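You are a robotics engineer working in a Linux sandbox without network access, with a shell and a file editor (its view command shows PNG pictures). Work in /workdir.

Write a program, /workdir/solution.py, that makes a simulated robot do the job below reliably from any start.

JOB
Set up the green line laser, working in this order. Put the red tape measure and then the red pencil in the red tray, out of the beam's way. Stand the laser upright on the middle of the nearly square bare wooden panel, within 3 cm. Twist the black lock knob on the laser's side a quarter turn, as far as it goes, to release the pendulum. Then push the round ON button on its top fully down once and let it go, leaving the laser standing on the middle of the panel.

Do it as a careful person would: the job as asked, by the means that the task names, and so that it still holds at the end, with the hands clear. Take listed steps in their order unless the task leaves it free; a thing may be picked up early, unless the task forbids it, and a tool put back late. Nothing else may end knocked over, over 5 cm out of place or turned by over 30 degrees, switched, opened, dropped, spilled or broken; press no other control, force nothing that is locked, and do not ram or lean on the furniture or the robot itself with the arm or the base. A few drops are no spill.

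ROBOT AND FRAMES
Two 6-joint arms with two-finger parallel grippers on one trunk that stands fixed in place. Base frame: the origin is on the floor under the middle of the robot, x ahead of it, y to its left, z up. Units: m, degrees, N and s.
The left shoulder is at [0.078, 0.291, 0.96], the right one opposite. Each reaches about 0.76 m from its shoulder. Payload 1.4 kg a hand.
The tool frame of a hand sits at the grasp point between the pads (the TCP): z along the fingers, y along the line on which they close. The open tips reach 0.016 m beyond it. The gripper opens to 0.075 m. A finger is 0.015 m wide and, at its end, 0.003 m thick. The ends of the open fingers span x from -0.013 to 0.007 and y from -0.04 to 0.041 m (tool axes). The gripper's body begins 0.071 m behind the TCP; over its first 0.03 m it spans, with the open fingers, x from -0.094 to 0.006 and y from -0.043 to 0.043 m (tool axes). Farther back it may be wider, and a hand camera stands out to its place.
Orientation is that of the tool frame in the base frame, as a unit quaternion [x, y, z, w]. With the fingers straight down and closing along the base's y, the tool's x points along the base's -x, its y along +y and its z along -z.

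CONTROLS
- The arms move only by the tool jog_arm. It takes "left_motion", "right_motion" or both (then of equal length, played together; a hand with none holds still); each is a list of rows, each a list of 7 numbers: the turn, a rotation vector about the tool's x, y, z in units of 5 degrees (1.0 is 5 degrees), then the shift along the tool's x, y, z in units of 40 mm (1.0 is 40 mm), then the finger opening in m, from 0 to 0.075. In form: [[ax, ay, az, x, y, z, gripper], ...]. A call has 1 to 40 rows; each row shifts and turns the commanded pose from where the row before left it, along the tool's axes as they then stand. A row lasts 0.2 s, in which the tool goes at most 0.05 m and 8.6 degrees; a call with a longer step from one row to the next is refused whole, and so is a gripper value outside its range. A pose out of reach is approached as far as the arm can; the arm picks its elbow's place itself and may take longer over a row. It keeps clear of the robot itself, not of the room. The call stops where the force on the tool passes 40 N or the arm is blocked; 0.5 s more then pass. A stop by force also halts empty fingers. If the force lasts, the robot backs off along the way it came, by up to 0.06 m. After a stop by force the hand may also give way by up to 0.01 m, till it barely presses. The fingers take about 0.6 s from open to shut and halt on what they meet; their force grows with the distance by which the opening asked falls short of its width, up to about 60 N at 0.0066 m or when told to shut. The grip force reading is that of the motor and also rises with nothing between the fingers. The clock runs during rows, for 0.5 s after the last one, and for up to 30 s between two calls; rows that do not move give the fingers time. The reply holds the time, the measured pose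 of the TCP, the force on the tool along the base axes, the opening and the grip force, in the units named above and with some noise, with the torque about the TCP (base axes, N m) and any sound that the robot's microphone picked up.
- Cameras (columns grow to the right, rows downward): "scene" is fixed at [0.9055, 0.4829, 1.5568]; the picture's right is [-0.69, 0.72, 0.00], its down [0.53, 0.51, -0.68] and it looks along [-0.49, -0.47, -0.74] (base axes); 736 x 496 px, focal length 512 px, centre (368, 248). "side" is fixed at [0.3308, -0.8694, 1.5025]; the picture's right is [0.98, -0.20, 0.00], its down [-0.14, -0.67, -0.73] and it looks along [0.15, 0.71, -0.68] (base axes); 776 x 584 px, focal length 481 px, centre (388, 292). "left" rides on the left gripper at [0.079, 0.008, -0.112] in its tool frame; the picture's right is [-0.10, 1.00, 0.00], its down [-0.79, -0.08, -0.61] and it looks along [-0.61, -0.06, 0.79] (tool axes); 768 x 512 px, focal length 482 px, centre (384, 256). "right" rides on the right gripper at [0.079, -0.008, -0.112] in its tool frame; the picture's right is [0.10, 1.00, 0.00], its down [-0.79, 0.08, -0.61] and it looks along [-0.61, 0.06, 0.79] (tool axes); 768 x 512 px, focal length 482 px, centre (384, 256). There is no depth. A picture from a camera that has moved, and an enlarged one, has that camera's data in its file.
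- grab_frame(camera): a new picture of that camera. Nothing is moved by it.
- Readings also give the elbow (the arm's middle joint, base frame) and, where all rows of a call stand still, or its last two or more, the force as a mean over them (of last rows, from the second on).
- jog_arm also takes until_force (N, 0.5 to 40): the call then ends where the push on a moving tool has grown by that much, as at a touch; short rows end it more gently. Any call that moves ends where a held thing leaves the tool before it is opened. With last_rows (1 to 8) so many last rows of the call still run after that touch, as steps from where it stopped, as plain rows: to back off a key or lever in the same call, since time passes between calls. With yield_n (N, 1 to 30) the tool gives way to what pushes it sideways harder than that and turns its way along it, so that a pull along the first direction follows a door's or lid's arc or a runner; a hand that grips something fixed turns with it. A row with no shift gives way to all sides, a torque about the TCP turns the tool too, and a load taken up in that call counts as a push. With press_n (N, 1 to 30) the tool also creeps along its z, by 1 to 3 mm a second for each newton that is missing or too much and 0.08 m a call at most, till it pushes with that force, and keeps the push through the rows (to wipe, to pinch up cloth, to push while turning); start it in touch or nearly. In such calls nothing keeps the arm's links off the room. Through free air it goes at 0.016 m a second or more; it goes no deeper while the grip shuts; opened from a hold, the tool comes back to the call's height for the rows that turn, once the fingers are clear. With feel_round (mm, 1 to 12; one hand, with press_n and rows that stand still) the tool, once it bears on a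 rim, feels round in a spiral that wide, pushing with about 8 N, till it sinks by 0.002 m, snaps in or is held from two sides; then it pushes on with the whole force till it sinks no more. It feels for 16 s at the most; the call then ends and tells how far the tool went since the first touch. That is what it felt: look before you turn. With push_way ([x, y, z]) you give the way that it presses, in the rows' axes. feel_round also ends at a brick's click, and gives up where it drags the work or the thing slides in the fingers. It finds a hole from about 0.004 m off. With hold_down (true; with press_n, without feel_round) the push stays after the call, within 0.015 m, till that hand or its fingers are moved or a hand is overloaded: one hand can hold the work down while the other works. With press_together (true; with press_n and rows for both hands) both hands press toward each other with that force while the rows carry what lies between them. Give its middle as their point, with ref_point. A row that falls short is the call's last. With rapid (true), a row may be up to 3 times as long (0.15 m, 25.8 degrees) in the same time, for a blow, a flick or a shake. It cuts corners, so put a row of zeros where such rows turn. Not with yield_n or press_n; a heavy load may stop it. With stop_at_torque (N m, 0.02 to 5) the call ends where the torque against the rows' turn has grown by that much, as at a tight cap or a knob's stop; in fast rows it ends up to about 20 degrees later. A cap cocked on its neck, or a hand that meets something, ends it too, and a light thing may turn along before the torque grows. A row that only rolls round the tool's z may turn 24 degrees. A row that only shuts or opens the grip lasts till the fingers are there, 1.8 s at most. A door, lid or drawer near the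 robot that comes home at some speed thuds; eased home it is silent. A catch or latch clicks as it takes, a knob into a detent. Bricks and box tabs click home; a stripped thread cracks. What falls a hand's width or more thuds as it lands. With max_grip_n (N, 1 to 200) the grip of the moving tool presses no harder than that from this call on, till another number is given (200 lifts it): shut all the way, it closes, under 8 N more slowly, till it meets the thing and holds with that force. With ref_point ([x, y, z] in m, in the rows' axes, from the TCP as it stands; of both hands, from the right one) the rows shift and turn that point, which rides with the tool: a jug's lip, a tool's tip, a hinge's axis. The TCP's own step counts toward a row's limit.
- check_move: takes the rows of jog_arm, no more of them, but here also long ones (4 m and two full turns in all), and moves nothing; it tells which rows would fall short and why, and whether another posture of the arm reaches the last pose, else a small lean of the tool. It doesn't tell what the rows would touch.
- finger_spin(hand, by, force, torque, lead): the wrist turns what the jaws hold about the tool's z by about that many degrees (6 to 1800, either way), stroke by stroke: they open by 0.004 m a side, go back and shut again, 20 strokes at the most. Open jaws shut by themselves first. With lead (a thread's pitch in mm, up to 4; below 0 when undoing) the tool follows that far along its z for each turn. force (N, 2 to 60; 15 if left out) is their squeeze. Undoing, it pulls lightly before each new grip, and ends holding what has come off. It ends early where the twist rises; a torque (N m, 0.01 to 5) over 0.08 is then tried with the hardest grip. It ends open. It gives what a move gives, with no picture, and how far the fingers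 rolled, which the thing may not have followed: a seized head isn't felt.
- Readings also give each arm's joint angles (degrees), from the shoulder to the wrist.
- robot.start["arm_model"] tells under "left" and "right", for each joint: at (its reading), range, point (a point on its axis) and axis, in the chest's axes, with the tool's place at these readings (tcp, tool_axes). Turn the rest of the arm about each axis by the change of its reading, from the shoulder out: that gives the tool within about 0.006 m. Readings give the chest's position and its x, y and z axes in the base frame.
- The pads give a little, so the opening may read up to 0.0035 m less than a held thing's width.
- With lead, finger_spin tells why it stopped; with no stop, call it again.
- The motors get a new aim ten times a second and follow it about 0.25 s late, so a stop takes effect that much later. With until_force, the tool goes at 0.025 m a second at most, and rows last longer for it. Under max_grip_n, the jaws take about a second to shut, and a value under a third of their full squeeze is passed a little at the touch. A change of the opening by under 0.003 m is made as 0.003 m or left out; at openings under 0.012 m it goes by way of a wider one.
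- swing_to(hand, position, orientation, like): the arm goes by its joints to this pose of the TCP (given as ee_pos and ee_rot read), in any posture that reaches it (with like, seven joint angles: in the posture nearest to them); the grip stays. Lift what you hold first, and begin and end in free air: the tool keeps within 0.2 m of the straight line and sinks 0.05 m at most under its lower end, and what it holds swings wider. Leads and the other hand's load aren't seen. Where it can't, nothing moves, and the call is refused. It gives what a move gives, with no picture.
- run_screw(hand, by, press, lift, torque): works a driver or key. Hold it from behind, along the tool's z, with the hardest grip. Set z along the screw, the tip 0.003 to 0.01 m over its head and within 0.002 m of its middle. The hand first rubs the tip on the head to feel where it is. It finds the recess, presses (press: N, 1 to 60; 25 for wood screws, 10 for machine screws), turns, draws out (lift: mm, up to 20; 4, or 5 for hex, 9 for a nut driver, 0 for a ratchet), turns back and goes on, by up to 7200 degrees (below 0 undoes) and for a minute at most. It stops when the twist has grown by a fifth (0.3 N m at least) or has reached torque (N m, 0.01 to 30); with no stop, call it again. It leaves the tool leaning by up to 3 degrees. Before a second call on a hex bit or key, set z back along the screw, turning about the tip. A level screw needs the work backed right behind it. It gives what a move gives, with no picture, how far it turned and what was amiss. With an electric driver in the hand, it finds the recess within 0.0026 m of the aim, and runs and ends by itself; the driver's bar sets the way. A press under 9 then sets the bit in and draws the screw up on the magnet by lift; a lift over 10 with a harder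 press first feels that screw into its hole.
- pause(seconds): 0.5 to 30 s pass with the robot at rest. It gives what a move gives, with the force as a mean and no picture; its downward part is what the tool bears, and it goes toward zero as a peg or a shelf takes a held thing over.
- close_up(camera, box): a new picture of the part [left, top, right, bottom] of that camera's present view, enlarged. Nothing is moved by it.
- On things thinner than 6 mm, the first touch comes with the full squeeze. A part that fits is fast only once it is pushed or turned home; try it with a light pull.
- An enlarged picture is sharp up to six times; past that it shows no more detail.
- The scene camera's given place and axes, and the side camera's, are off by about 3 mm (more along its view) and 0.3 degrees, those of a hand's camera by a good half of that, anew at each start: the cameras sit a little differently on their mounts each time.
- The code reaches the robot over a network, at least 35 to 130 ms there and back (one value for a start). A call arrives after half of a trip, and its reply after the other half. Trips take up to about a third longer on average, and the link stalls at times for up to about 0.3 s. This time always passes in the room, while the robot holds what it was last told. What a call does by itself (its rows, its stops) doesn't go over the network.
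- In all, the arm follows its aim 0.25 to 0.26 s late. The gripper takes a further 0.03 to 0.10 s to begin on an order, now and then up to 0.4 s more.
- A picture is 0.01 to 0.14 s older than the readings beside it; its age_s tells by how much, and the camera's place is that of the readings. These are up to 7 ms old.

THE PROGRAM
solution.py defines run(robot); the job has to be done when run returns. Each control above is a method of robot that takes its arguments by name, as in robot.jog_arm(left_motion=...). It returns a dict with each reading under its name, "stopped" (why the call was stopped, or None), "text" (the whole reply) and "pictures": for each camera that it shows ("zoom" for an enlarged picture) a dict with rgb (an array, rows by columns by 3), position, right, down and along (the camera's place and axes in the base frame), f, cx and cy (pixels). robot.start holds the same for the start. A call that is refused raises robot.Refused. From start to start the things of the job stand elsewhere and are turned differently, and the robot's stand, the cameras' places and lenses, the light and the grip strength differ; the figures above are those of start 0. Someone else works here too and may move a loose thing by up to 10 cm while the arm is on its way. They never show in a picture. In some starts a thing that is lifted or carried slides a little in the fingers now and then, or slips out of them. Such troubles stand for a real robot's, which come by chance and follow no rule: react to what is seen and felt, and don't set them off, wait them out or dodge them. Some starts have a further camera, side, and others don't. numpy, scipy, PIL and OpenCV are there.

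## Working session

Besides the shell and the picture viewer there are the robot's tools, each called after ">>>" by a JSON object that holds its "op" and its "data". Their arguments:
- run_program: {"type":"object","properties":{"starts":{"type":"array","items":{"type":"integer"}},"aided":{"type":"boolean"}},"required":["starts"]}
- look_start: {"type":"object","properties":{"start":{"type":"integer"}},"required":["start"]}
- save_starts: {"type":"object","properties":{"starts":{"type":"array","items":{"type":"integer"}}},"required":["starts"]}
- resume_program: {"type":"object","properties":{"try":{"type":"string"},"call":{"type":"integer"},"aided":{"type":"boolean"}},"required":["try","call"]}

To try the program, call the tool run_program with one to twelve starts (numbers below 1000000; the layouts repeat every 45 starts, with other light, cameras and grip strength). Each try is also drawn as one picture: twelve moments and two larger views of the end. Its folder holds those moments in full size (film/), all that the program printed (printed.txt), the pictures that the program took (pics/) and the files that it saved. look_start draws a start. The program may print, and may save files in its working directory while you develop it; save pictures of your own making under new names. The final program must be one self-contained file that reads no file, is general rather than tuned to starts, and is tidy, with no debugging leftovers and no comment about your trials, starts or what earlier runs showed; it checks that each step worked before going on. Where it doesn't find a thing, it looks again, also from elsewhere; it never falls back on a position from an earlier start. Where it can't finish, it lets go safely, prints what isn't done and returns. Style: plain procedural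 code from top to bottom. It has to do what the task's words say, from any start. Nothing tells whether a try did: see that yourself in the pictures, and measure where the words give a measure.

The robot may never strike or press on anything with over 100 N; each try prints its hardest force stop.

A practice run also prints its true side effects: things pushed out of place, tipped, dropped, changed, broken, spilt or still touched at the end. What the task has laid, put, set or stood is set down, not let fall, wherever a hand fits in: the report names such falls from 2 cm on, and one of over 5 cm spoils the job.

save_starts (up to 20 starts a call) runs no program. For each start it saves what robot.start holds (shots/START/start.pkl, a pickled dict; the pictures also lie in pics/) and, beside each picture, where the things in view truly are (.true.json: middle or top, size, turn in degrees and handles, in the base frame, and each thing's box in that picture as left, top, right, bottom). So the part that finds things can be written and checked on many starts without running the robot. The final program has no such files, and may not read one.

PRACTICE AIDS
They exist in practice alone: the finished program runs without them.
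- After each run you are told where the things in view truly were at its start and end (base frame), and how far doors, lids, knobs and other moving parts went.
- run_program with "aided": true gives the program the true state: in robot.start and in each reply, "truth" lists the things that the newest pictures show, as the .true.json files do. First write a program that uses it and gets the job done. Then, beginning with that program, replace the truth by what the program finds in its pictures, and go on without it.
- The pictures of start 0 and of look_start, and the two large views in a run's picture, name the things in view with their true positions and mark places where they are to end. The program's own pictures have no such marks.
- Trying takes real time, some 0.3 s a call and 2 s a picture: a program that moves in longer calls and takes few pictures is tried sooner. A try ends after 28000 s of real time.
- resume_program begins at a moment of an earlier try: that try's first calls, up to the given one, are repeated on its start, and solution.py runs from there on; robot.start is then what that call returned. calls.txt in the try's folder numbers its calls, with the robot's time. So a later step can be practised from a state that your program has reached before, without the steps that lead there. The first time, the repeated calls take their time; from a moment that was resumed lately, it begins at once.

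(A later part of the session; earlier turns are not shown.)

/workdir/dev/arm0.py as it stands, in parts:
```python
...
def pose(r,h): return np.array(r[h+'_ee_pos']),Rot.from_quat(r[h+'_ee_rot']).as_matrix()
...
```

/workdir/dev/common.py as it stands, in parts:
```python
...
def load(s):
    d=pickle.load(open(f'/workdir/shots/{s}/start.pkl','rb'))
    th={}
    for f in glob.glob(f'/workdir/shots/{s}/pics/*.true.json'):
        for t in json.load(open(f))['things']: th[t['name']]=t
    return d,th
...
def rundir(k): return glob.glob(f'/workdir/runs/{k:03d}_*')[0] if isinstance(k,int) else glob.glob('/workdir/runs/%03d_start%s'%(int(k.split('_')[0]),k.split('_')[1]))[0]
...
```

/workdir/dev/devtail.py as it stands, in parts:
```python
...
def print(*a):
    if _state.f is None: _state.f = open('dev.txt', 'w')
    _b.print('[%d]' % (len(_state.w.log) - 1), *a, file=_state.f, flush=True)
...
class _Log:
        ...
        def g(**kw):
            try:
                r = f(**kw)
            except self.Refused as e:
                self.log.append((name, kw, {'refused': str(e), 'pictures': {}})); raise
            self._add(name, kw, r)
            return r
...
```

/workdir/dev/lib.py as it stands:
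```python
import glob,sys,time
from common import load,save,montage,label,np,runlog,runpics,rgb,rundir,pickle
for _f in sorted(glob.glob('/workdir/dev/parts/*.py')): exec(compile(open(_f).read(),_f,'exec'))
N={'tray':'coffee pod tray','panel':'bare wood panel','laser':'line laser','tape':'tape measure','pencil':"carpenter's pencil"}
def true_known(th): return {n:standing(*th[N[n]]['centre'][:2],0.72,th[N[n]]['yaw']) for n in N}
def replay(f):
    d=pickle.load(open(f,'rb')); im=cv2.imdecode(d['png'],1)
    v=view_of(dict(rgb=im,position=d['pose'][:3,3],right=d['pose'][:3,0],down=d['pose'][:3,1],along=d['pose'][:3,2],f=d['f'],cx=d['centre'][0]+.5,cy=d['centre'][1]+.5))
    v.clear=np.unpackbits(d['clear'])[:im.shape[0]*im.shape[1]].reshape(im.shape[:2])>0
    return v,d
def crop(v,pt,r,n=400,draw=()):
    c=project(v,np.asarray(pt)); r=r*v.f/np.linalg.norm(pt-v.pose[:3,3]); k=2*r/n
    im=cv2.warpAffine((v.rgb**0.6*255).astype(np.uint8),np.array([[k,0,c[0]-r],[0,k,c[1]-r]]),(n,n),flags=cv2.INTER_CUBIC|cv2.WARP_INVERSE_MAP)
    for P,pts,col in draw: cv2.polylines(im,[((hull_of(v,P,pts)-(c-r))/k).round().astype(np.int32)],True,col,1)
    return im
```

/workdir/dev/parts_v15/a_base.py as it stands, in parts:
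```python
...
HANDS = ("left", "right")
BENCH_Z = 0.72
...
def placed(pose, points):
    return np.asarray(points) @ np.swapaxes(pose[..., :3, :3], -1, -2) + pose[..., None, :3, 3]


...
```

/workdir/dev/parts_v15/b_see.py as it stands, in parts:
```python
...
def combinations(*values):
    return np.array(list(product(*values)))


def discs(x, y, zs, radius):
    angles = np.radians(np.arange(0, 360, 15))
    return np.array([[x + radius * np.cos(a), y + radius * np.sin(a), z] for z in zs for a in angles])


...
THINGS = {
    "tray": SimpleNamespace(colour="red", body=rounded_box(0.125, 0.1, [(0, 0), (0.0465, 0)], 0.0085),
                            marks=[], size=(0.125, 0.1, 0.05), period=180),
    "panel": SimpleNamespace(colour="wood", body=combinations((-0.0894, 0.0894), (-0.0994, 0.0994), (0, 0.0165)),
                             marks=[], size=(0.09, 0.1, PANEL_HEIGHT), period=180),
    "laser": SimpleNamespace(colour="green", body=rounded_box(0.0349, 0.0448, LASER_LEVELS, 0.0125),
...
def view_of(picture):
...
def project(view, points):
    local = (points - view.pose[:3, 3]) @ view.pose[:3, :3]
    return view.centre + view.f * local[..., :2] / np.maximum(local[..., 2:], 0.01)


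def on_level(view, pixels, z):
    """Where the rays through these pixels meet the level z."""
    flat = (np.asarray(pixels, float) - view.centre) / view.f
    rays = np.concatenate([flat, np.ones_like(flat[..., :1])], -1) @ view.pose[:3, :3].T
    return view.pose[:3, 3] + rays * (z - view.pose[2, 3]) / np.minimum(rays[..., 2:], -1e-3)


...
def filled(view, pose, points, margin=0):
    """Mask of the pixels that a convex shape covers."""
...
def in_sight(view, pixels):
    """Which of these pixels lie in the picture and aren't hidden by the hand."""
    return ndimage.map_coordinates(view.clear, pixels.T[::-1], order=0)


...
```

View /workdir/dev/z.png

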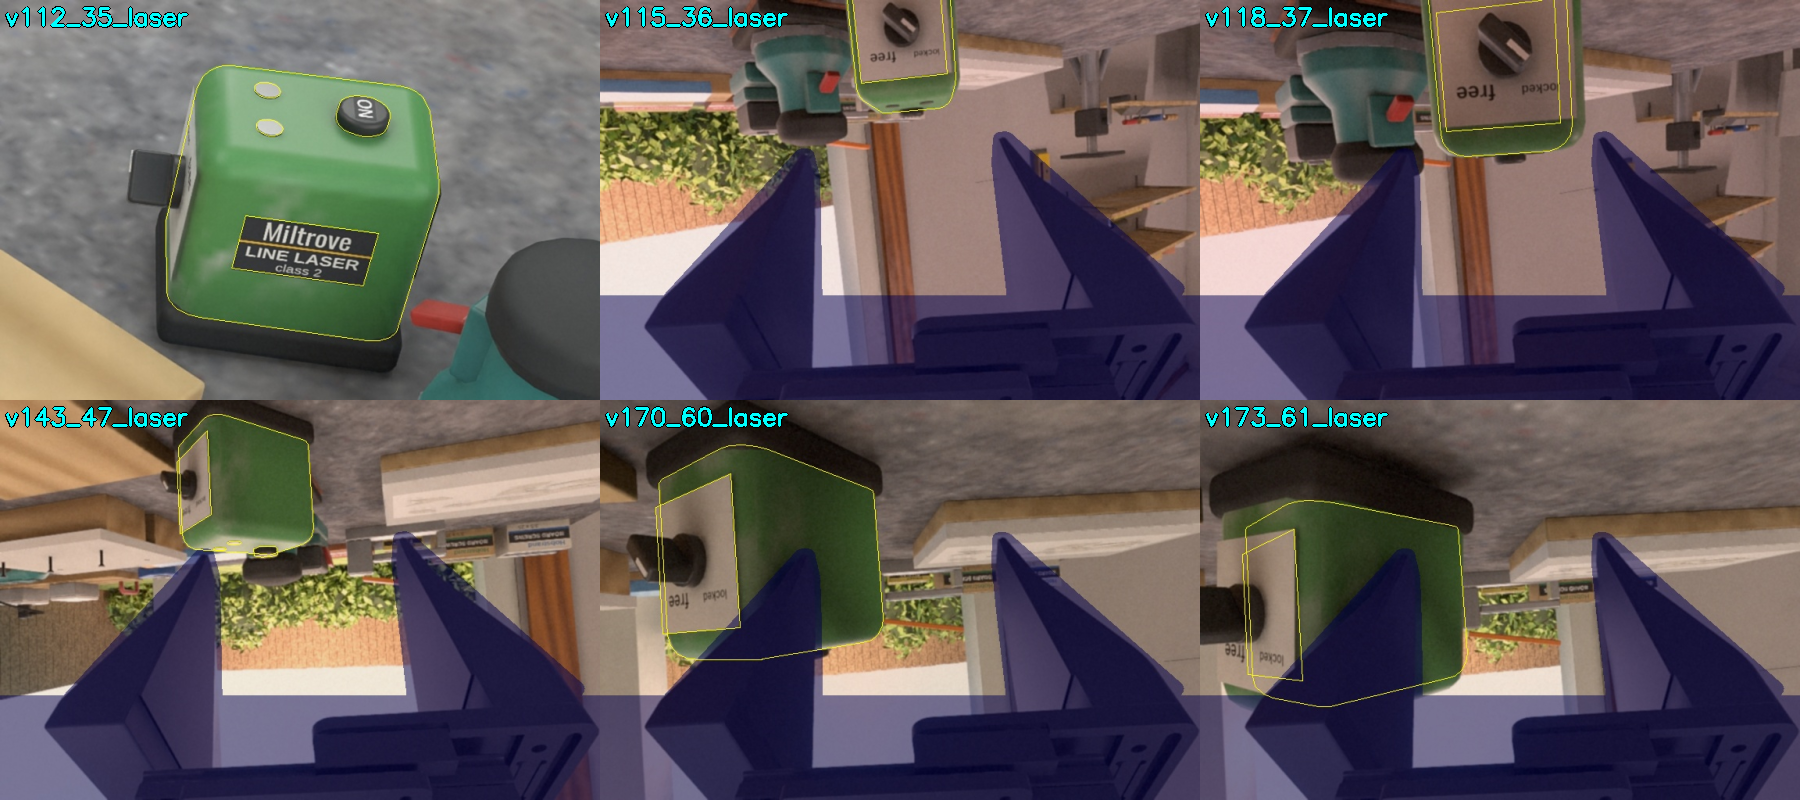

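```bash
cd /workdir/dev; cat t9.py; python t9.py 0.09 16_155:115 16_155:118 16_155:143 16_155:170 16_137:106; python - <<'EOF'
from lib import *
for c in (115,118,143,170,27):
    for f in glob.glob('/workdir/runs/016_start155/r%03d*'%c):
        v,d=replay(f); raw=v.raw; b=raw.max(2); g=raw[(raw.min(2)>0.78*b)&(b>0.12)&(b<0.95)]
        m=filled(v,d['prior'],THINGS['laser'].body*0.8)&v.clear
        print(c,len(g),g.mean(0)/g.mean(),np.percentile(v.hsv[m],[10,25,50,75,90],axis=0).T.round(2).tolist())
EOF
```

```text
from lib import *
ims=[]
for a in sys.argv[2:]:
    k,r=a.split(':'); f=glob.glob(rundir(k)+'/r%03d*.pkl'%int(r))[0]
    v,d=replay(f); name=d['name']; pose=d['prior']
    m,P=refine(v,name,d['known'],pose,*d['args'])
    allowed = outside_tray(v, name, d['known'])
    around = filled(v, pose, THINGS[name].body, 0.012 / pixel_size(v, pose)) & allowed
    area = (filled(v, pose, THINGS[name].body) & allowed & v.clear).sum()
    mask = colour_mask(v, THINGS[name].colour, around, area) & allowed
    c=placed(P,THINGS[name].body).mean(0); R=float(sys.argv[1])
    ims.append(label(crop(v,c,R,380,[(P,p,(255,255,0)) for p in visible_parts(v,name,P)]),f'{a} {m:.2f}'))
    v.rgb=np.dstack([mask]*3).astype(np.float32)*0.6+0.2*v.rgb
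    ims.append(crop(v,c,R,380,[(P,p,(255,255,0)) for p in visible_parts(v,name,P)]))
save('z.png',montage(ims,4))
115 7532 [1.0555 1.0334 0.9111] [[13.13, 14.6, 15.99, 17.56, 21.45], [0.26, 0.28, 0.3, 0.33, 0.46], [0.16, 0.31, 0.46, 0.53, 0.56]]
118 9460 [1.0555 1.041  0.9035] [[13.03, 14.87, 16.35, 17.6, 18.84], [0.33, 0.35, 0.38, 0.4, 0.48], [0.12, 0.29, 0.37, 0.4, 0.44]]
143 3900 [1.0716 0.9902 0.9382] [[27.52, 83.86, 94.17, 96.63, 97.84], [0.31, 0.45, 0.54, 0.57, 0.58], [0.24, 0.25, 0.27, 0.29, 0.4]]
170 2393 [1.0917 0.9817 0.9267] [[25.47, 28.47, 81.76, 91.25, 94.43], [0.29, 0.38, 0.53, 0.59, 0.62], [0.1, 0.14, 0.17, 0.23, 0.5]]
```

View /workdir/dev/z.png

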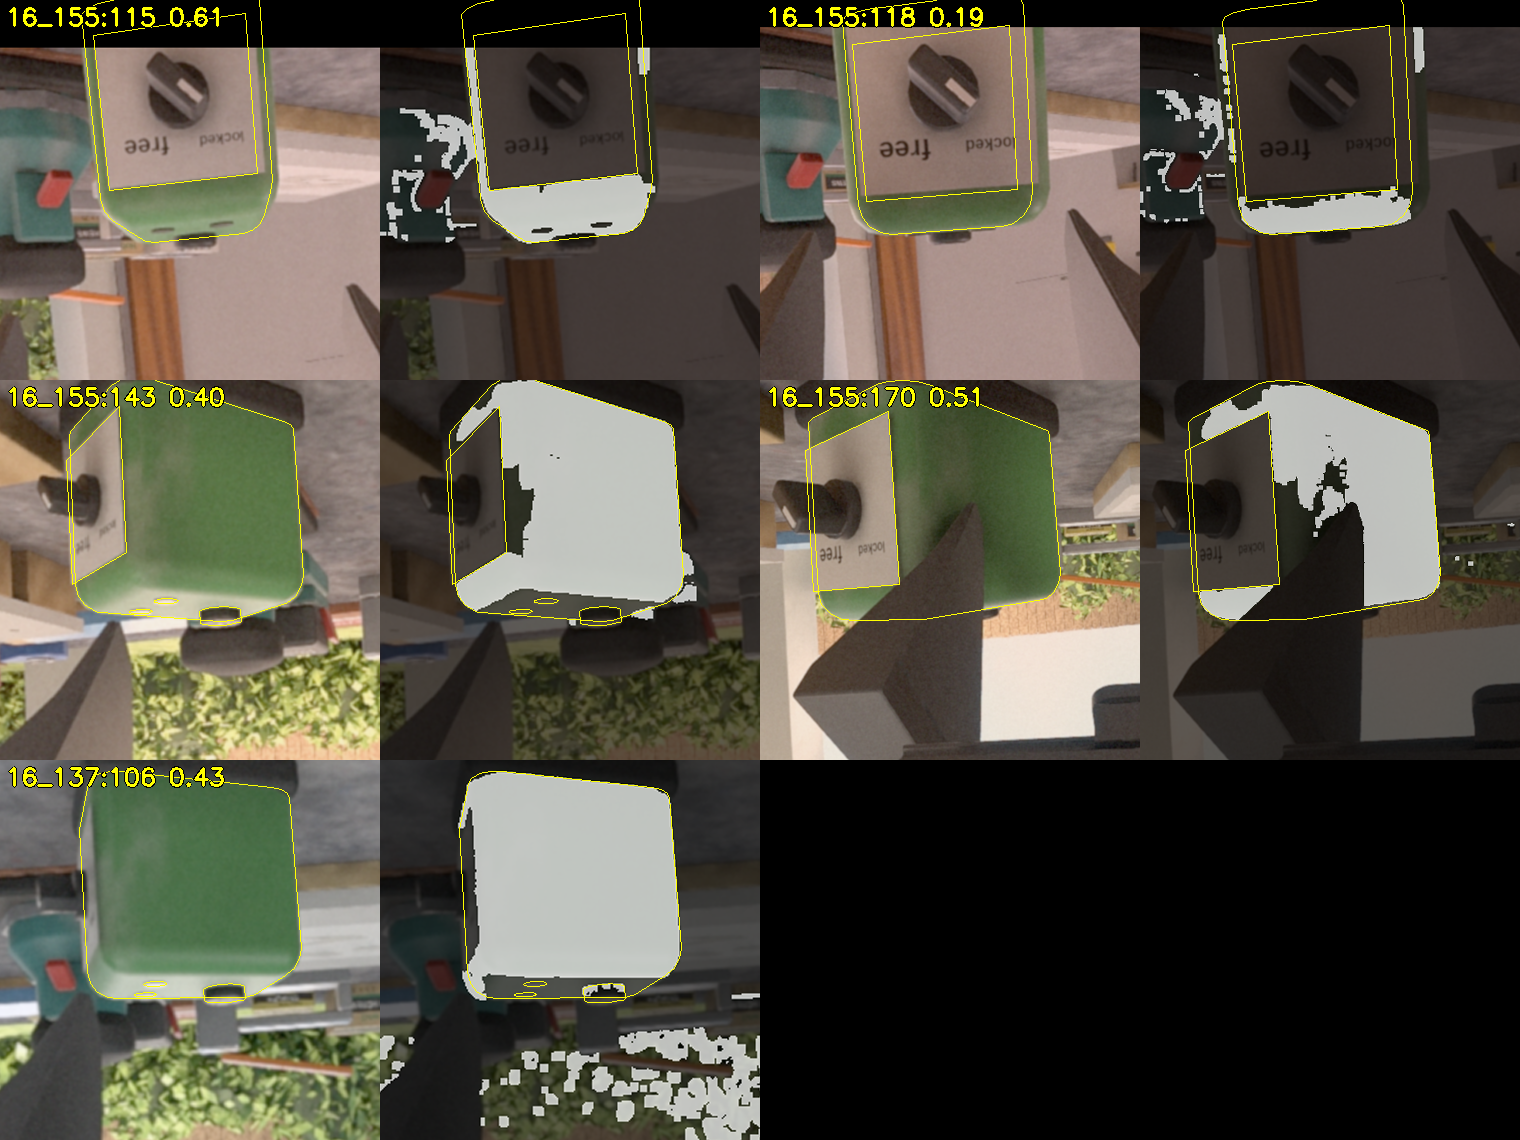

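```bash
cd /workdir/dev; cat > t17.py <<'EOF'
from lib import *
def cloth_cast(v):
    H,W=v.clear.shape; px=combinations(range(0,W,6),range(0,H,6))
    p=on_level(v,px,BENCH_Z); ok=(np.linalg.norm(p[:,:2]-(0.4,-0.15),axis=1)<0.45)&v.clear[px[:,1],px[:,0]]
    c=cv2.blur(v.raw,(5,5))[px[ok,1],px[ok,0]]; c=c[(c.max(1)>0.12)&(c.max(1)<0.95)]
    if len(c)<50: return None
    c=c/c.mean(1,keepdims=True); m=np.ones(3)
    for w in (0.3,0.2,0.1,0.1,0.05,0.05):
        k=np.linalg.norm(c-m,axis=1)<w
        if k.any(): m=c[k].mean(0)
    return m,k.sum(),len(c)
for k in sys.argv[1:]:
    print(k)
    for f in sorted(glob.glob(rundir(k)+'/r*.pkl')):
        v,d=replay(f)
        if abs(v.f-482)>1: continue
        r=cloth_cast(v)
        if r: print(' ',f[-11:-4],d['name'],'tilt %.0f'%np.degrees(np.arccos(-v.pose[2,2])),r[0].round(2),r[1:])
EOF
python t17.py 16_155 15_146; python - <<'EOF'
from lib import *
def mode(rgb):
    c=cv2.blur(rgb,(5,5))[::4,::4].reshape(-1,3); c=c[(c.max(1)>0.12)&(c.max(1)<0.95)]; c=c/c.mean(1,keepdims=True); m=np.ones(3)
    for w in (0.3,0.2,0.1,0.1,0.05,0.05):
        k=np.linalg.norm(c-m,axis=1)<w
        if k.any(): m=c[k].mean(0)
    return m
a={c:[] for c in('scene','side','left','right')}
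for s in range(60):
    d,th=load(s)
    for c in a: a[c].append(mode(np.float32(d['pictures'][c]['rgb'])/255))
for c in a: print(c,np.percentile(a[c],[0,5,50,95,100],axis=0).T.round(2).tolist())
print(np.corrcoef([np.array(a[c])[:,0] for c in a]).round(2))
EOF
```

```text
16_155
  r048_18 tape tilt 70 [0.98 1.   1.01] (np.int64(1903), 4309)
  r051_19 tape tilt 69 [0.98 1.   1.02] (np.int64(3219), 5504)
  r061_23 tape tilt 77 [0.99 1.   1.01] (np.int64(1588), 3334)
  r064_24 tape tilt 78 [0.99 1.   1.01] (np.int64(2857), 4466)
  r067_25 tape tilt 78 [0.99 1.   1.01] (np.int64(3274), 4684)
  r082_27 tape tilt 77 [0.99 1.01 1.  ] (np.int64(367), 3046)
  r087_30 pencil tilt 58 [0.97 1.   1.03] (np.int64(3704), 5343)
  r090_31 pencil tilt 57 [0.97 1.   1.03] (np.int64(4270), 5900)
  r093_32 pencil tilt 58 [0.96 1.   1.03] (np.int64(4713), 6241)
  r115_36 laser tilt 97 [1.23 0.95 0.82] (np.int64(152), 234)
  r118_37 laser tilt 98 [1.26 0.94 0.8 ] (np.int64(60), 215)
  r126_40 laser tilt 97 [1.23 0.95 0.82] (np.int64(178), 277)
  r129_41 laser tilt 98 [1.26 0.94 0.8 ] (np.int64(73), 165)
  r137_44 laser tilt 91 [1.23 0.95 0.82] (np.int64(305), 522)
  r143_47 laser tilt 87 [1.24 0.95 0.81] (np.int64(323), 1541)
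  r149_50 laser tilt 87 [1.24 0.95 0.81] (np.int64(314), 1491)
  r155_53 laser tilt 87 [1.24 0.95 0.81] (np.int64(309), 1491)
  r161_56 laser tilt 87 [1.24 0.95 0.82] (np.int64(510), 1918)
  r167_59 laser tilt 87 [1.24 0.95 0.81] (np.int64(435), 1204)
  r170_60 laser tilt 88 [1.23 0.95 0.82] (np.int64(736), 1374)
  r173_61 laser tilt 88 [1.23 0.95 0.82] (np.int64(1104), 1644)
15_146
  r046_19 tape tilt 70 [1.   0.98 1.02] (np.int64(2664), 5110)
  r049_20 tape tilt 69 [1.01 0.98 1.01] (np.int64(4327), 6111)
  r052_21 tape tilt 69 [1.01 0.98 1.01] (np.int64(4406), 6193)
  r067_23 tape tilt 70 [1.03 0.98 1.  ] (np.int64(1038), 4858)
  r072_26 pencil tilt 68 [1.01 0.97 1.02] (np.int64(2782), 5071)
  r075_27 pencil tilt 68 [1.   0.98 1.03] (np.int64(4085), 6272)
  r078_28 pencil tilt 68 [1.   0.98 1.03] (np.int64(4354), 6409)
  r100_32 laser tilt 50 [1.06 0.97 0.97] (np.int64(986), 1811)
  r103_33 laser tilt 50 [1.05 0.97 0.97] (np.int64(922), 1695)
  r106_34 laser tilt 50 [1.06 0.97 0.97] (np.int64(873), 1639)
  r111_35 laser tilt 51 [1.06 0.97 0.96] (np.int64(561), 1498)
  r118_37 laser tilt 49 [1.06 0.97 0.97] (np.int64(2914), 6285)
  r129_40 laser tilt 85 [1.06 0.97 0.97] (np.int64(1433), 3202)
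  r135_43 laser tilt 90 [1.06 0.97 0.97] (np.int64(1159), 2639)
  r138_44 laser tilt 89 [1.07 0.97 0.96] (np.int64(1002), 2956)
  r141_45 laser tilt 90 [1.06 0.97 0.97] (np.int64(747), 2933)
  r149_48 laser tilt 77 [1.06 0.97 0.97] (np.int64(1633), 3889)
  r152_49 laser tilt 76 [1.06 0.97 0.97] (np.int64(1689), 4210)
  r160_52 laser tilt 94 [1.06 0.97 0.96] (np.int64(929), 2310)
  r163_53 laser tilt 93 [1.07 0.97 0.96] (np.int64(868), 2608)
  r166_54 laser tilt 94 [1.06 0.97 0.96] (np.int64(625), 2570)
  r177_55 laser tilt 90 [1.1  0.97 0.94] (np.int64(863), 2943)
  r183_58 laser tilt 58 [1.07 0.97 0.96] (np.int64(3008), 4521)
  r186_59 laser tilt 58 [1.06 0.97 0.97] (np.int64(3025), 5006)
  r189_60 laser tilt 58 [1.06 0.97 0.97] (np.int64(3038), 5205)
  r202_61 laser tilt 58 [1.06 0.97 0.97] (np.int64(3064), 4869)
scene [[0.93, 0.95, 0.99, 1.04, 1.05], [0.97, 0.97, 0.99, 1.0, 1.01], [0.95, 0.98, 1.02, 1.07, 1.1]]
side [[0.93, 0.94, 0.98, 1.02, 1.06], [0.97, 0.97, 0.99, 1.01, 1.02], [0.93, 0.98, 1.02, 1.07, 1.09]]
left [[0.86, 0.96, 1.0, 1.05, 1.08], [0.97, 0.98, 0.99, 1.0, 1.02], [0.94, 0.95, 1.01, 1.08, 1.13]]
right [[0.9, 0.93, 1.0, 1.06, 1.08], [0.96, 0.97, 0.99, 1.0, 1.01], [0.94, 0.95, 1.01, 1.09, 1.12]]
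[[1.   0.54 0.34 0.47]
 [0.54 1.   0.34 0.47]
 [0.34 0.34 1.   0.31]
 [0.47 0.47 0.31 1.  ]]
```

```bash
cd /workdir/dev; cat > t18.py <<'EOF'
from lib import *
def mode(rgb):
    c=cv2.blur(rgb,(5,5))[::4,::4].reshape(-1,3); c=c[(c.max(1)>0.12)&(c.max(1)<0.95)]; c=c/c.mean(1,keepdims=True); m=np.ones(3)
    for w in (0.4,0.3,0.2,0.1,0.1,0.05,0.05):
        k=np.linalg.norm(c-m,axis=1)<w
        if k.any(): m=c[k].mean(0)
    return m
for d in sorted(glob.glob('/workdir/runs/01[3-9]_*')):
    o=d[14:]
    for c in ('scene','side','left','right'):
        fs=sorted(glob.glob(d+'/pics/*_%s.*g'%c))
        o+=' | '+' '.join('%.2f'%(lambda m:m[0]/m[2])(mode(np.float32(cv2.imread(f)[...,::-1])/255)) for f in fs[:4 if c in HANDS else 1])
    print(o)
EOF
python t18.py; ls ../runs/016_start155/pics | head -30
```

```text
013_start104 | 1.20 | 0.98 | 1.05 1.02 1.05 1.03 | 0.99 0.99 1.01 1.00
013_start126 | 0.91 | 0.92 | 0.95 0.93 0.96 0.93 | 0.89 0.89 0.91 0.88
013_start127 | 1.03 | 1.09 | 0.99 0.97 1.01 0.99 | 1.10 1.12 1.14 1.09
013_start93 | 0.85 | 0.97 | 1.09 1.09 1.10 1.07 | 0.97 0.98 0.99 0.96
014_start110 | 1.00 | 1.00 | 0.94 0.90 0.93 0.93 | 1.04 1.05 1.07 1.05
014_start117 | 1.04 | 1.04 | 1.02 0.99 1.03 1.01 | 0.96 0.97 0.98 0.97
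014_start133 | 0.95 | 0.95 | 1.03 1.01 1.04 1.01 | 1.03 1.05 1.06 1.04
014_start95 | 0.97 | 0.97 | 0.92 0.90 0.93 0.91 | 0.98 0.98 1.02 1.00
014_start96 | 0.97 | 1.04 | 1.03 1.01 1.03 1.00 | 1.13 1.14 1.15 1.11
014_start97 | 0.97 | 0.97 | 0.97 0.96 0.99 0.96 | 0.94 0.98 0.99 0.97
014_start98 | 0.95 | 0.99 | 0.95 0.92 0.94 0.92 | 1.02 1.01 1.05 1.04
014_start99 | 1.01 | 1.01 | 1.05 1.04 1.05 1.02 | 1.00 1.02 1.03 0.99
015_start117 | 1.04 | 1.04 | 1.02 0.99 1.03 1.00 | 0.96 0.96 0.98 0.97
015_start135 | 0.91 | 0.88 | 1.03 0.96 1.04 1.01 | 0.93 0.91 0.96 0.93
015_start136 | 0.94 | 0.90 | 0.99 0.97 1.01 0.97 | 1.06 1.08 1.10 1.07
015_start137 | 0.98 | 1.04 | 1.00 0.99 1.02 0.99 | 1.10 1.11 1.12 1.09
015_start145 | 0.96 | 0.88 | 1.01 0.95 1.02 1.01 | 1.04 1.00 1.05 1.05
015_start146 | 0.97 | 0.96 | 1.14 1.11 1.15 1.11 | 1.03 1.02 1.05 1.01
015_start96 | 0.97 | 1.04 | 1.03 1.01 1.03 1.00 | 1.13 1.13 1.14 1.11
015_start99 | 1.01 | 1.01 | 1.05 1.04 1.05 1.02 | 1.00 1.01 1.03 0.99
016_start117 | 1.04 | 1.04 | 1.02 0.99 1.03 1.00 | 0.96 0.97 0.98 0.97
016_start137 | 0.98 | 1.04 | 1.00 0.99 1.02 0.99 | 1.10 1.11 1.12 1.09
016_start149 | 0.97 | 0.97 | 1.01 1.00 1.02 0.99 | 0.99 0.99 1.01 0.96
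016_start155 | 1.00 | 0.99 | 1.53 1.52 1.55 1.50 | 0.96 0.97 0.98 0.95
016_start166 | 0.97 | 0.97 | 1.03 1.00 1.06 1.01 | 1.06 1.06 1.11 1.09
016_start172 | 0.91 | 0.91 | 0.82 0.78 0.82 0.80 | 0.88 0.88 0.88 0.88
000_left.json
000_left.png
000_right.json
000_right.png
000_scene.json
000_scene.png
000_side.json
000_side.png
004_scene.json
004_scene.png
005_zoom.json
005_zoom.png
006_scene.json
006_scene.png
007_zoom.json
007_zoom.png
008_scene.json
008_scene.png
009_zoom.json
009_zoom.png
010_scene.json
010_scene.png
011_zoom.json
011_zoom.png
012_scene.json
012_scene.png
013_zoom.json
013_zoom.png
014_scene.json
014_scene.png
```

>>> {"op": "save_starts", "data": {"starts": [200,201,202,203,204,205,206,207,208,209,210,211,212,213,214,215,216,217,218,219]}}

```text
shots/200: start.pkl, pics/000_scene.true.json, pics/000_right.true.json, pics/000_left.true.json, pics/000_side.true.json
shots/201: start.pkl, pics/000_scene.true.json, pics/000_right.true.json, pics/000_left.true.json, pics/000_side.true.json
shots/202: start.pkl, pics/000_scene.true.json, pics/000_right.true.json, pics/000_left.true.json, pics/000_side.true.json
shots/203: start.pkl, pics/000_scene.true.json, pics/000_right.true.json, pics/000_left.true.json, pics/000_side.true.json
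shots/204: start.pkl, pics/000_scene.true.json, pics/000_right.true.json, pics/000_left.true.json, pics/000_side.true.json
shots/205: start.pkl, pics/000_scene.true.json, pics/000_right.true.json, pics/000_left.true.json, pics/000_side.true.json
shots/206: start.pkl, pics/000_scene.true.json, pics/000_right.true.json, pics/000_left.true.json, pics/000_side.true.json
shots/207: start.pkl, pics/000_scene.true.json, pics/000_right.true.json, pics/000_left.true.json, pics/000_side.true.json
shots/208: start.pkl, pics/000_scene.true.json, pics/000_right.true.json, pics/000_left.true.json, pics/000_side.true.json
shots/209: start.pkl, pics/000_scene.true.json, pics/000_right.true.json, pics/000_left.true.json, pics/000_side.true.json
shots/210: start.pkl, pics/000_scene.true.json, pics/000_right.true.json, pics/000_left.true.json, pics/000_side.true.json
shots/211: start.pkl, pics/000_scene.true.json, pics/000_right.true.json, pics/000_left.true.json, pics/000_side.true.json
shots/212: start.pkl, pics/000_scene.true.json, pics/000_right.true.json, pics/000_left.true.json, pics/000_side.true.json
shots/213: start.pkl, pics/000_scene.true.json, pics/000_right.true.json, pics/000_left.true.json, pics/000_side.true.json
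shots/214: start.pkl, pics/000_scene.true.json, pics/000_right.true.json, pics/000_left.true.json, pics/000_side.true.json
shots/215: start.pkl, pics/000_scene.true.json, pics/000_right.true.json, pics/000_left.true.json, pics/000_side.true.json
shots/216: start.pkl, pics/000_scene.true.json, pics/000_right.true.json, pics/000_left.true.json, pics/000_side.true.json
shots/217: start.pkl, pics/000_scene.true.json, pics/000_right.true.json, pics/000_left.true.json, pics/000_side.true.json
shots/218: start.pkl, pics/000_scene.true.json, pics/000_right.true.json, pics/000_left.true.json, pics/000_side.true.json
shots/219: start.pkl, pics/000_scene.true.json, pics/000_right.true.json, pics/000_left.true.json, pics/000_side.true.json
```

>>> {"op": "save_starts", "data": {"starts": [220,221,222,223,224,225,226,227,228,229,230,231,232,233,234,235,236,237,238,239]}}

```text
shots/220: start.pkl, pics/000_scene.true.json, pics/000_right.true.json, pics/000_left.true.json, pics/000_side.true.json
shots/221: start.pkl, pics/000_scene.true.json, pics/000_right.true.json, pics/000_left.true.json, pics/000_side.true.json
shots/222: start.pkl, pics/000_scene.true.json, pics/000_right.true.json, pics/000_left.true.json, pics/000_side.true.json
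shots/223: start.pkl, pics/000_scene.true.json, pics/000_right.true.json, pics/000_left.true.json, pics/000_side.true.json
shots/224: start.pkl, pics/000_scene.true.json, pics/000_right.true.json, pics/000_left.true.json, pics/000_side.true.json
shots/225: start.pkl, pics/000_scene.true.json, pics/000_right.true.json, pics/000_left.true.json, pics/000_side.true.json
shots/226: start.pkl, pics/000_scene.true.json, pics/000_right.true.json, pics/000_left.true.json, pics/000_side.true.json
shots/227: start.pkl, pics/000_scene.true.json, pics/000_right.true.json, pics/000_left.true.json, pics/000_side.true.json
shots/228: start.pkl, pics/000_scene.true.json, pics/000_right.true.json, pics/000_left.true.json, pics/000_side.true.json
shots/229: start.pkl, pics/000_scene.true.json, pics/000_right.true.json, pics/000_left.true.json, pics/000_side.true.json
shots/230: start.pkl, pics/000_scene.true.json, pics/000_right.true.json, pics/000_left.true.json, pics/000_side.true.json
shots/231: start.pkl, pics/000_scene.true.json, pics/000_right.true.json, pics/000_left.true.json, pics/000_side.true.json
shots/232: start.pkl, pics/000_scene.true.json, pics/000_right.true.json, pics/000_left.true.json, pics/000_side.true.json
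shots/233: start.pkl, pics/000_scene.true.json, pics/000_right.true.json, pics/000_left.true.json, pics/000_side.true.json
shots/234: start.pkl, pics/000_scene.true.json, pics/000_right.true.json, pics/000_left.true.json, pics/000_side.true.json
shots/235: start.pkl, pics/000_scene.true.json, pics/000_right.true.json, pics/000_left.true.json, pics/000_side.true.json
shots/236: start.pkl, pics/000_scene.true.json, pics/000_right.true.json, pics/000_left.true.json, pics/000_side.true.json
shots/237: start.pkl, pics/000_scene.true.json, pics/000_right.true.json, pics/000_left.true.json, pics/000_side.true.json
shots/238: start.pkl, pics/000_scene.true.json, pics/000_right.true.json, pics/000_left.true.json, pics/000_side.true.json
shots/239: start.pkl, pics/000_scene.true.json, pics/000_right.true.json, pics/000_left.true.json, pics/000_side.true.json
```

>>> {"op": "save_starts", "data": {"starts": [240,241,242,243,244,245,246,247,248,249,250,251,252,253,254,255,256,257,258,259]}}

```text
shots/240: start.pkl, pics/000_scene.true.json, pics/000_right.true.json, pics/000_left.true.json, pics/000_side.true.json
shots/241: start.pkl, pics/000_scene.true.json, pics/000_right.true.json, pics/000_left.true.json, pics/000_side.true.json
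shots/242: start.pkl, pics/000_scene.true.json, pics/000_right.true.json, pics/000_left.true.json, pics/000_side.true.json
shots/243: start.pkl, pics/000_scene.true.json, pics/000_right.true.json, pics/000_left.true.json, pics/000_side.true.json
shots/244: start.pkl, pics/000_scene.true.json, pics/000_right.true.json, pics/000_left.true.json, pics/000_side.true.json
shots/245: start.pkl, pics/000_scene.true.json, pics/000_right.true.json, pics/000_left.true.json, pics/000_side.true.json
shots/246: start.pkl, pics/000_scene.true.json, pics/000_right.true.json, pics/000_left.true.json, pics/000_side.true.json
shots/247: start.pkl, pics/000_scene.true.json, pics/000_right.true.json, pics/000_left.true.json, pics/000_side.true.json
shots/248: start.pkl, pics/000_scene.true.json, pics/000_right.true.json, pics/000_left.true.json, pics/000_side.true.json
shots/249: start.pkl, pics/000_scene.true.json, pics/000_right.true.json, pics/000_left.true.json, pics/000_side.true.json
shots/250: start.pkl, pics/000_scene.true.json, pics/000_right.true.json, pics/000_left.true.json, pics/000_side.true.json
shots/251: start.pkl, pics/000_scene.true.json, pics/000_right.true.json, pics/000_left.true.json, pics/000_side.true.json
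shots/252: start.pkl, pics/000_scene.true.json, pics/000_right.true.json, pics/000_left.true.json, pics/000_side.true.json
shots/253: start.pkl, pics/000_scene.true.json, pics/000_right.true.json, pics/000_left.true.json, pics/000_side.true.json
shots/254: start.pkl, pics/000_scene.true.json, pics/000_right.true.json, pics/000_left.true.json, pics/000_side.true.json
shots/255: start.pkl, pics/000_scene.true.json, pics/000_right.true.json, pics/000_left.true.json, pics/000_side.true.json
shots/256: start.pkl, pics/000_scene.true.json, pics/000_right.true.json, pics/000_left.true.json, pics/000_side.true.json
shots/257: start.pkl, pics/000_scene.true.json, pics/000_right.true.json, pics/000_left.true.json, pics/000_side.true.json
shots/258: start.pkl, pics/000_scene.true.json, pics/000_right.true.json, pics/000_left.true.json, pics/000_side.true.json
shots/259: start.pkl, pics/000_scene.true.json, pics/000_right.true.json, pics/000_left.true.json, pics/000_side.true.json
```

>>> {"op": "save_starts", "data": {"starts": [260,261,262,263,264,265,266,267,268,269,270,271,272,273,274,275,276,277,278,279]}}

```text
shots/260: start.pkl, pics/000_scene.true.json, pics/000_right.true.json, pics/000_left.true.json, pics/000_side.true.json
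shots/261: start.pkl, pics/000_scene.true.json, pics/000_right.true.json, pics/000_left.true.json, pics/000_side.true.json
shots/262: start.pkl, pics/000_scene.true.json, pics/000_right.true.json, pics/000_left.true.json, pics/000_side.true.json
shots/263: start.pkl, pics/000_scene.true.json, pics/000_right.true.json, pics/000_left.true.json, pics/000_side.true.json
shots/264: start.pkl, pics/000_scene.true.json, pics/000_right.true.json, pics/000_left.true.json, pics/000_side.true.json
shots/265: start.pkl, pics/000_scene.true.json, pics/000_right.true.json, pics/000_left.true.json, pics/000_side.true.json
shots/266: start.pkl, pics/000_scene.true.json, pics/000_right.true.json, pics/000_left.true.json, pics/000_side.true.json
shots/267: start.pkl, pics/000_scene.true.json, pics/000_right.true.json, pics/000_left.true.json, pics/000_side.true.json
shots/268: start.pkl, pics/000_scene.true.json, pics/000_right.true.json, pics/000_left.true.json, pics/000_side.true.json
shots/269: start.pkl, pics/000_scene.true.json, pics/000_right.true.json, pics/000_left.true.json, pics/000_side.true.json
shots/270: start.pkl, pics/000_scene.true.json, pics/000_right.true.json, pics/000_left.true.json, pics/000_side.true.json
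shots/271: start.pkl, pics/000_scene.true.json, pics/000_right.true.json, pics/000_left.true.json, pics/000_side.true.json
shots/272: start.pkl, pics/000_scene.true.json, pics/000_right.true.json, pics/000_left.true.json, pics/000_side.true.json
shots/273: start.pkl, pics/000_scene.true.json, pics/000_right.true.json, pics/000_left.true.json, pics/000_side.true.json
shots/274: start.pkl, pics/000_scene.true.json, pics/000_right.true.json, pics/000_left.true.json, pics/000_side.true.json
shots/275: start.pkl, pics/000_scene.true.json, pics/000_right.true.json, pics/000_left.true.json, pics/000_side.true.json
shots/276: start.pkl, pics/000_scene.true.json, pics/000_right.true.json, pics/000_left.true.json, pics/000_side.true.json
shots/277: start.pkl, pics/000_scene.true.json, pics/000_right.true.json, pics/000_left.true.json, pics/000_side.true.json
shots/278: start.pkl, pics/000_scene.true.json, pics/000_right.true.json, pics/000_left.true.json, pics/000_side.true.json
shots/279: start.pkl, pics/000_scene.true.json, pics/000_right.true.json, pics/000_left.true.json, pics/000_side.true.json
```

>>> {"op": "save_starts", "data": {"starts": [280,281,282,283,284,285,286,287,288,289,290,291,292,293,294,295,296,297,298,299]}}

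```text
shots/280: start.pkl, pics/000_scene.true.json, pics/000_right.true.json, pics/000_left.true.json, pics/000_side.true.json
shots/281: start.pkl, pics/000_scene.true.json, pics/000_right.true.json, pics/000_left.true.json, pics/000_side.true.json
shots/282: start.pkl, pics/000_scene.true.json, pics/000_right.true.json, pics/000_left.true.json, pics/000_side.true.json
shots/283: start.pkl, pics/000_scene.true.json, pics/000_right.true.json, pics/000_left.true.json, pics/000_side.true.json
shots/284: start.pkl, pics/000_scene.true.json, pics/000_right.true.json, pics/000_left.true.json, pics/000_side.true.json
shots/285: start.pkl, pics/000_scene.true.json, pics/000_right.true.json, pics/000_left.true.json, pics/000_side.true.json
shots/286: start.pkl, pics/000_scene.true.json, pics/000_right.true.json, pics/000_left.true.json, pics/000_side.true.json
shots/287: start.pkl, pics/000_scene.true.json, pics/000_right.true.json, pics/000_left.true.json, pics/000_side.true.json
shots/288: start.pkl, pics/000_scene.true.json, pics/000_right.true.json, pics/000_left.true.json, pics/000_side.true.json
shots/289: start.pkl, pics/000_scene.true.json, pics/000_right.true.json, pics/000_left.true.json, pics/000_side.true.json
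shots/290: start.pkl, pics/000_scene.true.json, pics/000_right.true.json, pics/000_left.true.json, pics/000_side.true.json
shots/291: start.pkl, pics/000_scene.true.json, pics/000_right.true.json, pics/000_left.true.json, pics/000_side.true.json
shots/292: start.pkl, pics/000_scene.true.json, pics/000_right.true.json, pics/000_left.true.json, pics/000_side.true.json
shots/293: start.pkl, pics/000_scene.true.json, pics/000_right.true.json, pics/000_left.true.json, pics/000_side.true.json
shots/294: start.pkl, pics/000_scene.true.json, pics/000_right.true.json, pics/000_left.true.json, pics/000_side.true.json
shots/295: start.pkl, pics/000_scene.true.json, pics/000_right.true.json, pics/000_left.true.json, pics/000_side.true.json
shots/296: start.pkl, pics/000_scene.true.json, pics/000_right.true.json, pics/000_left.true.json, pics/000_side.true.json
shots/297: start.pkl, pics/000_scene.true.json, pics/000_right.true.json, pics/000_left.true.json, pics/000_side.true.json
shots/298: start.pkl, pics/000_scene.true.json, pics/000_right.true.json, pics/000_left.true.json, pics/000_side.true.json
shots/299: start.pkl, pics/000_scene.true.json, pics/000_right.true.json, pics/000_left.true.json, pics/000_side.true.json
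```

```bash
cd /workdir/dev; cat common.py | head -30; cat > t19.py <<'EOF'
from lib import *
import os
def cast_of(picture):
    colours = cv2.blur(np.float32(picture["rgb"]) / 255, (5, 5))[::4, ::4].reshape(-1, 3)
    colours = colours[(colours.max(1) > 0.12) & (colours.max(1) < 0.95)]
    colours /= colours.mean(1, keepdims=True)
    cast = np.median(colours, 0)
    for share in (0.7, 0.5, 0.3, 0.2):
        gaps = np.linalg.norm(colours - cast, axis=1)
        cast = colours[gaps <= np.quantile(gaps, share)].mean(0)
    return cast
rows=[]
for s in sorted(int(x) for x in os.listdir('/workdir/shots')):
    d,th=load(s); K=true_known(th)
    for c,p in d['pictures'].items():
        v=view_of(p); m=cast_of(p)
        # true cloth: ring round the things
        pts=np.concatenate([placed(K[n],discs(0,0,(0,),r)) for n,r in (('tape',0.06),('pencil',0.05),('tape',0.07),('pencil',0.04),('laser',0.1))])
        px=project(v,pts); ok=in_sight(v,px)
        e=np.nan; 
        if ok.sum()>40:
            col=np.array([ndimage.map_coordinates(cv2.blur(v.raw,(3,3))[...,k],px[ok].T[::-1],order=1) for k in range(3)]).T
            t=np.median(col/col.mean(1,keepdims=True),0); e=np.log(m[0]/m[2]*t[2]/t[0])
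        g=v.raw.mean(2); noise=np.median(np.abs(cv2.Laplacian(v.raw[...,0]-v.raw[...,2],cv2.CV_32F)))
        sharp=np.percentile(np.abs(cv2.Laplacian(cv2.GaussianBlur(g,(0,0),.7),cv2.CV_32F)),99.5)/np.median(g)
        rows.append((s,c,m[0]/m[2],m[1]**2/m[0]/m[2],e,np.median(g),noise,sharp,np.percentile(v.hsv[...,1],99)))
pickle.dump(rows,open('cams.pkl','wb'))
for k,n in enumerate(('r/b','g','err','bright','noise','sharp','sat'),2):
    for grp in (('scene',),('side',),HANDS):
        a=sorted((round(float(r[k]),3),r[0],r[1][0]) for r in rows if r[1] in grp and np.isfinite(r[k]))
        print(n,grp[0],a[:3],a[len(a)//2][0],a[-3:])
print('no side',[s for s in {r[0] for r in rows} if not any(r[0]==s and r[1]=='side' for r in rows)])
EOF
python t19.py | tr -d "'"
```

```text
import pickle, json, glob, os
import numpy as np, cv2
def load(s):
    d=pickle.load(open(f'/workdir/shots/{s}/start.pkl','rb'))
    th={}
    for f in glob.glob(f'/workdir/shots/{s}/pics/*.true.json'):
        for t in json.load(open(f))['things']: th[t['name']]=t
    return d,th
def montage(ims,cols,size=None):
    if size: ims=[cv2.resize(i,size,interpolation=cv2.INTER_AREA) for i in ims]
    h,w=ims[0].shape[:2]
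    rows=(len(ims)+cols-1)//cols
    M=np.zeros((rows*h,cols*w,3),np.uint8)
    for k,i in enumerate(ims): M[k//cols*h:k//cols*h+h,k%cols*w:k%cols*w+w]=i
    return M
def save(p,rgb): cv2.imwrite(p,rgb[...,::-1])
def label(im,t):
    im=np.ascontiguousarray(im)
    cv2.putText(im,str(t),(5,25),0,0.8,(0,0,0),4);cv2.putText(im,str(t),(5,25),0,0.8,(255,255,0),2);return im
from scipy.spatial.transform import Rotation as Rot
from scipy.optimize import least_squares
np.set_printoptions(precision=4,suppress=True,linewidth=200)
def rundir(k): return glob.glob(f'/workdir/runs/{k:03d}_*')[0] if isinstance(k,int) else glob.glob('/workdir/runs/%03d_start%s'%(int(k.split('_')[0]),k.split('_')[1]))[0]
def runlog(k): return pickle.load(open(rundir(k)+'/log.pkl','rb'))
def runpics(k):
    """pictures in order: (call index, camera, dict with rgb)"""
    L=runlog(k); d=rundir(k); out=[]
    files=sorted(glob.glob(d+'/pics/*.png'))
    byn={}
    for f in files:
r/b scene [(0.844, 290, s), (0.853, 239, s), (0.855, 9, s)] 0.97 [(1.095, 274, s), (1.098, 17, s), (1.109, 263, s)]
r/b side [(0.783, 283, s), (0.853, 202, s), (0.855, 235, s)] 0.971 [(1.091, 205, s), (1.105, 57, s), (1.171, 247, s)]
r/b left [(0.756, 43, l), (0.772, 213, l), (0.797, 20, r)] 0.993 [(1.174, 265, r), (1.176, 282, r), (1.222, 273, l)]
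g scene [(0.916, 9, s), (0.918, 56, s), (0.921, 253, s)] 0.979 [(1.034, 249, s), (1.034, 274, s), (1.034, 284, s)]
g side [(0.901, 20, s), (0.905, 8, s), (0.918, 3, s)] 0.978 [(1.033, 265, s), (1.036, 274, s), (1.064, 57, s)]
g left [(0.885, 3, r), (0.892, 258, r), (0.893, 238, l)] 0.961 [(1.033, 297, l), (1.055, 43, l), (1.055, 213, l)]
err scene [(-0.079, 7, s), (-0.075, 214, s), (-0.074, 243, s)] -0.008 [(0.057, 9, s), (0.066, 257, s), (0.087, 290, s)]
err side [(-0.084, 287, s), (-0.083, 240, s), (-0.078, 17, s)] -0.016 [(0.054, 204, s), (0.059, 8, s), (0.075, 257, s)]
err left [(-0.054, 286, l), (-0.05, 4, r), (-0.046, 7, l)] 0.002 [(0.075, 56, l), (0.076, 204, l), (0.082, 257, l)]
bright scene [(0.295, 294, s), (0.297, 213, s), (0.308, 15, s)] 0.408 [(0.52, 27, s), (0.578, 9, s), (0.629, 246, s)]
bright side [(0.271, 269, s), (0.282, 219, s), (0.284, 39, s)] 0.382 [(0.558, 51, s), (0.563, 9, s), (0.57, 297, s)]
bright left [(0.233, 30, r), (0.242, 10, l), (0.246, 217, l)] 0.344 [(0.46, 47, r), (0.468, 27, l), (0.486, 295, r)]
noise scene [(0.008, 0, s), (0.008, 1, s), (0.008, 2, s)] 0.008 [(0.012, 274, s), (0.016, 40, s), (0.016, 220, s)]
noise side [(0.008, 0, s), (0.008, 1, s), (0.008, 5, s)] 0.008 [(0.012, 290, s), (0.012, 292, s), (0.016, 202, s)]
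noise left [(0.008, 0, l), (0.008, 1, r), (0.008, 2, l)] 0.008 [(0.012, 295, r), (0.012, 297, r), (0.012, 299, l)]
sharp scene [(0.27, 269, s), (0.342, 258, s), (0.343, 208, s)] 0.517 [(0.842, 31, s), (0.844, 276, s), (0.921, 15, s)]
sharp side [(0.34, 48, s), (0.35, 248, s), (0.364, 267, s)] 0.542 [(0.948, 292, s), (0.954, 43, s), (0.963, 16, s)]
sharp left [(0.177, 209, r), (0.186, 52, r), (0.186, 268, r)] 0.344 [(0.593, 263, r), (0.602, 266, r), (0.622, 51, r)]
sat scene [(0.635, 8, s), (0.657, 14, s), (0.661, 37, s)] 0.724 [(0.798, 263, s), (0.802, 236, s), (0.805, 36, s)]
sat side [(0.633, 2, s), (0.657, 25, s), (0.658, 293, s)] 0.73 [(0.805, 281, s), (0.833, 260, s), (0.837, 49, s)]
sat left [(0.433, 297, l), (0.438, 59, l), (0.448, 14, l)] 0.668 [(0.819, 4, r), (0.819, 7, r), (0.82, 24, r)]
no side []
```

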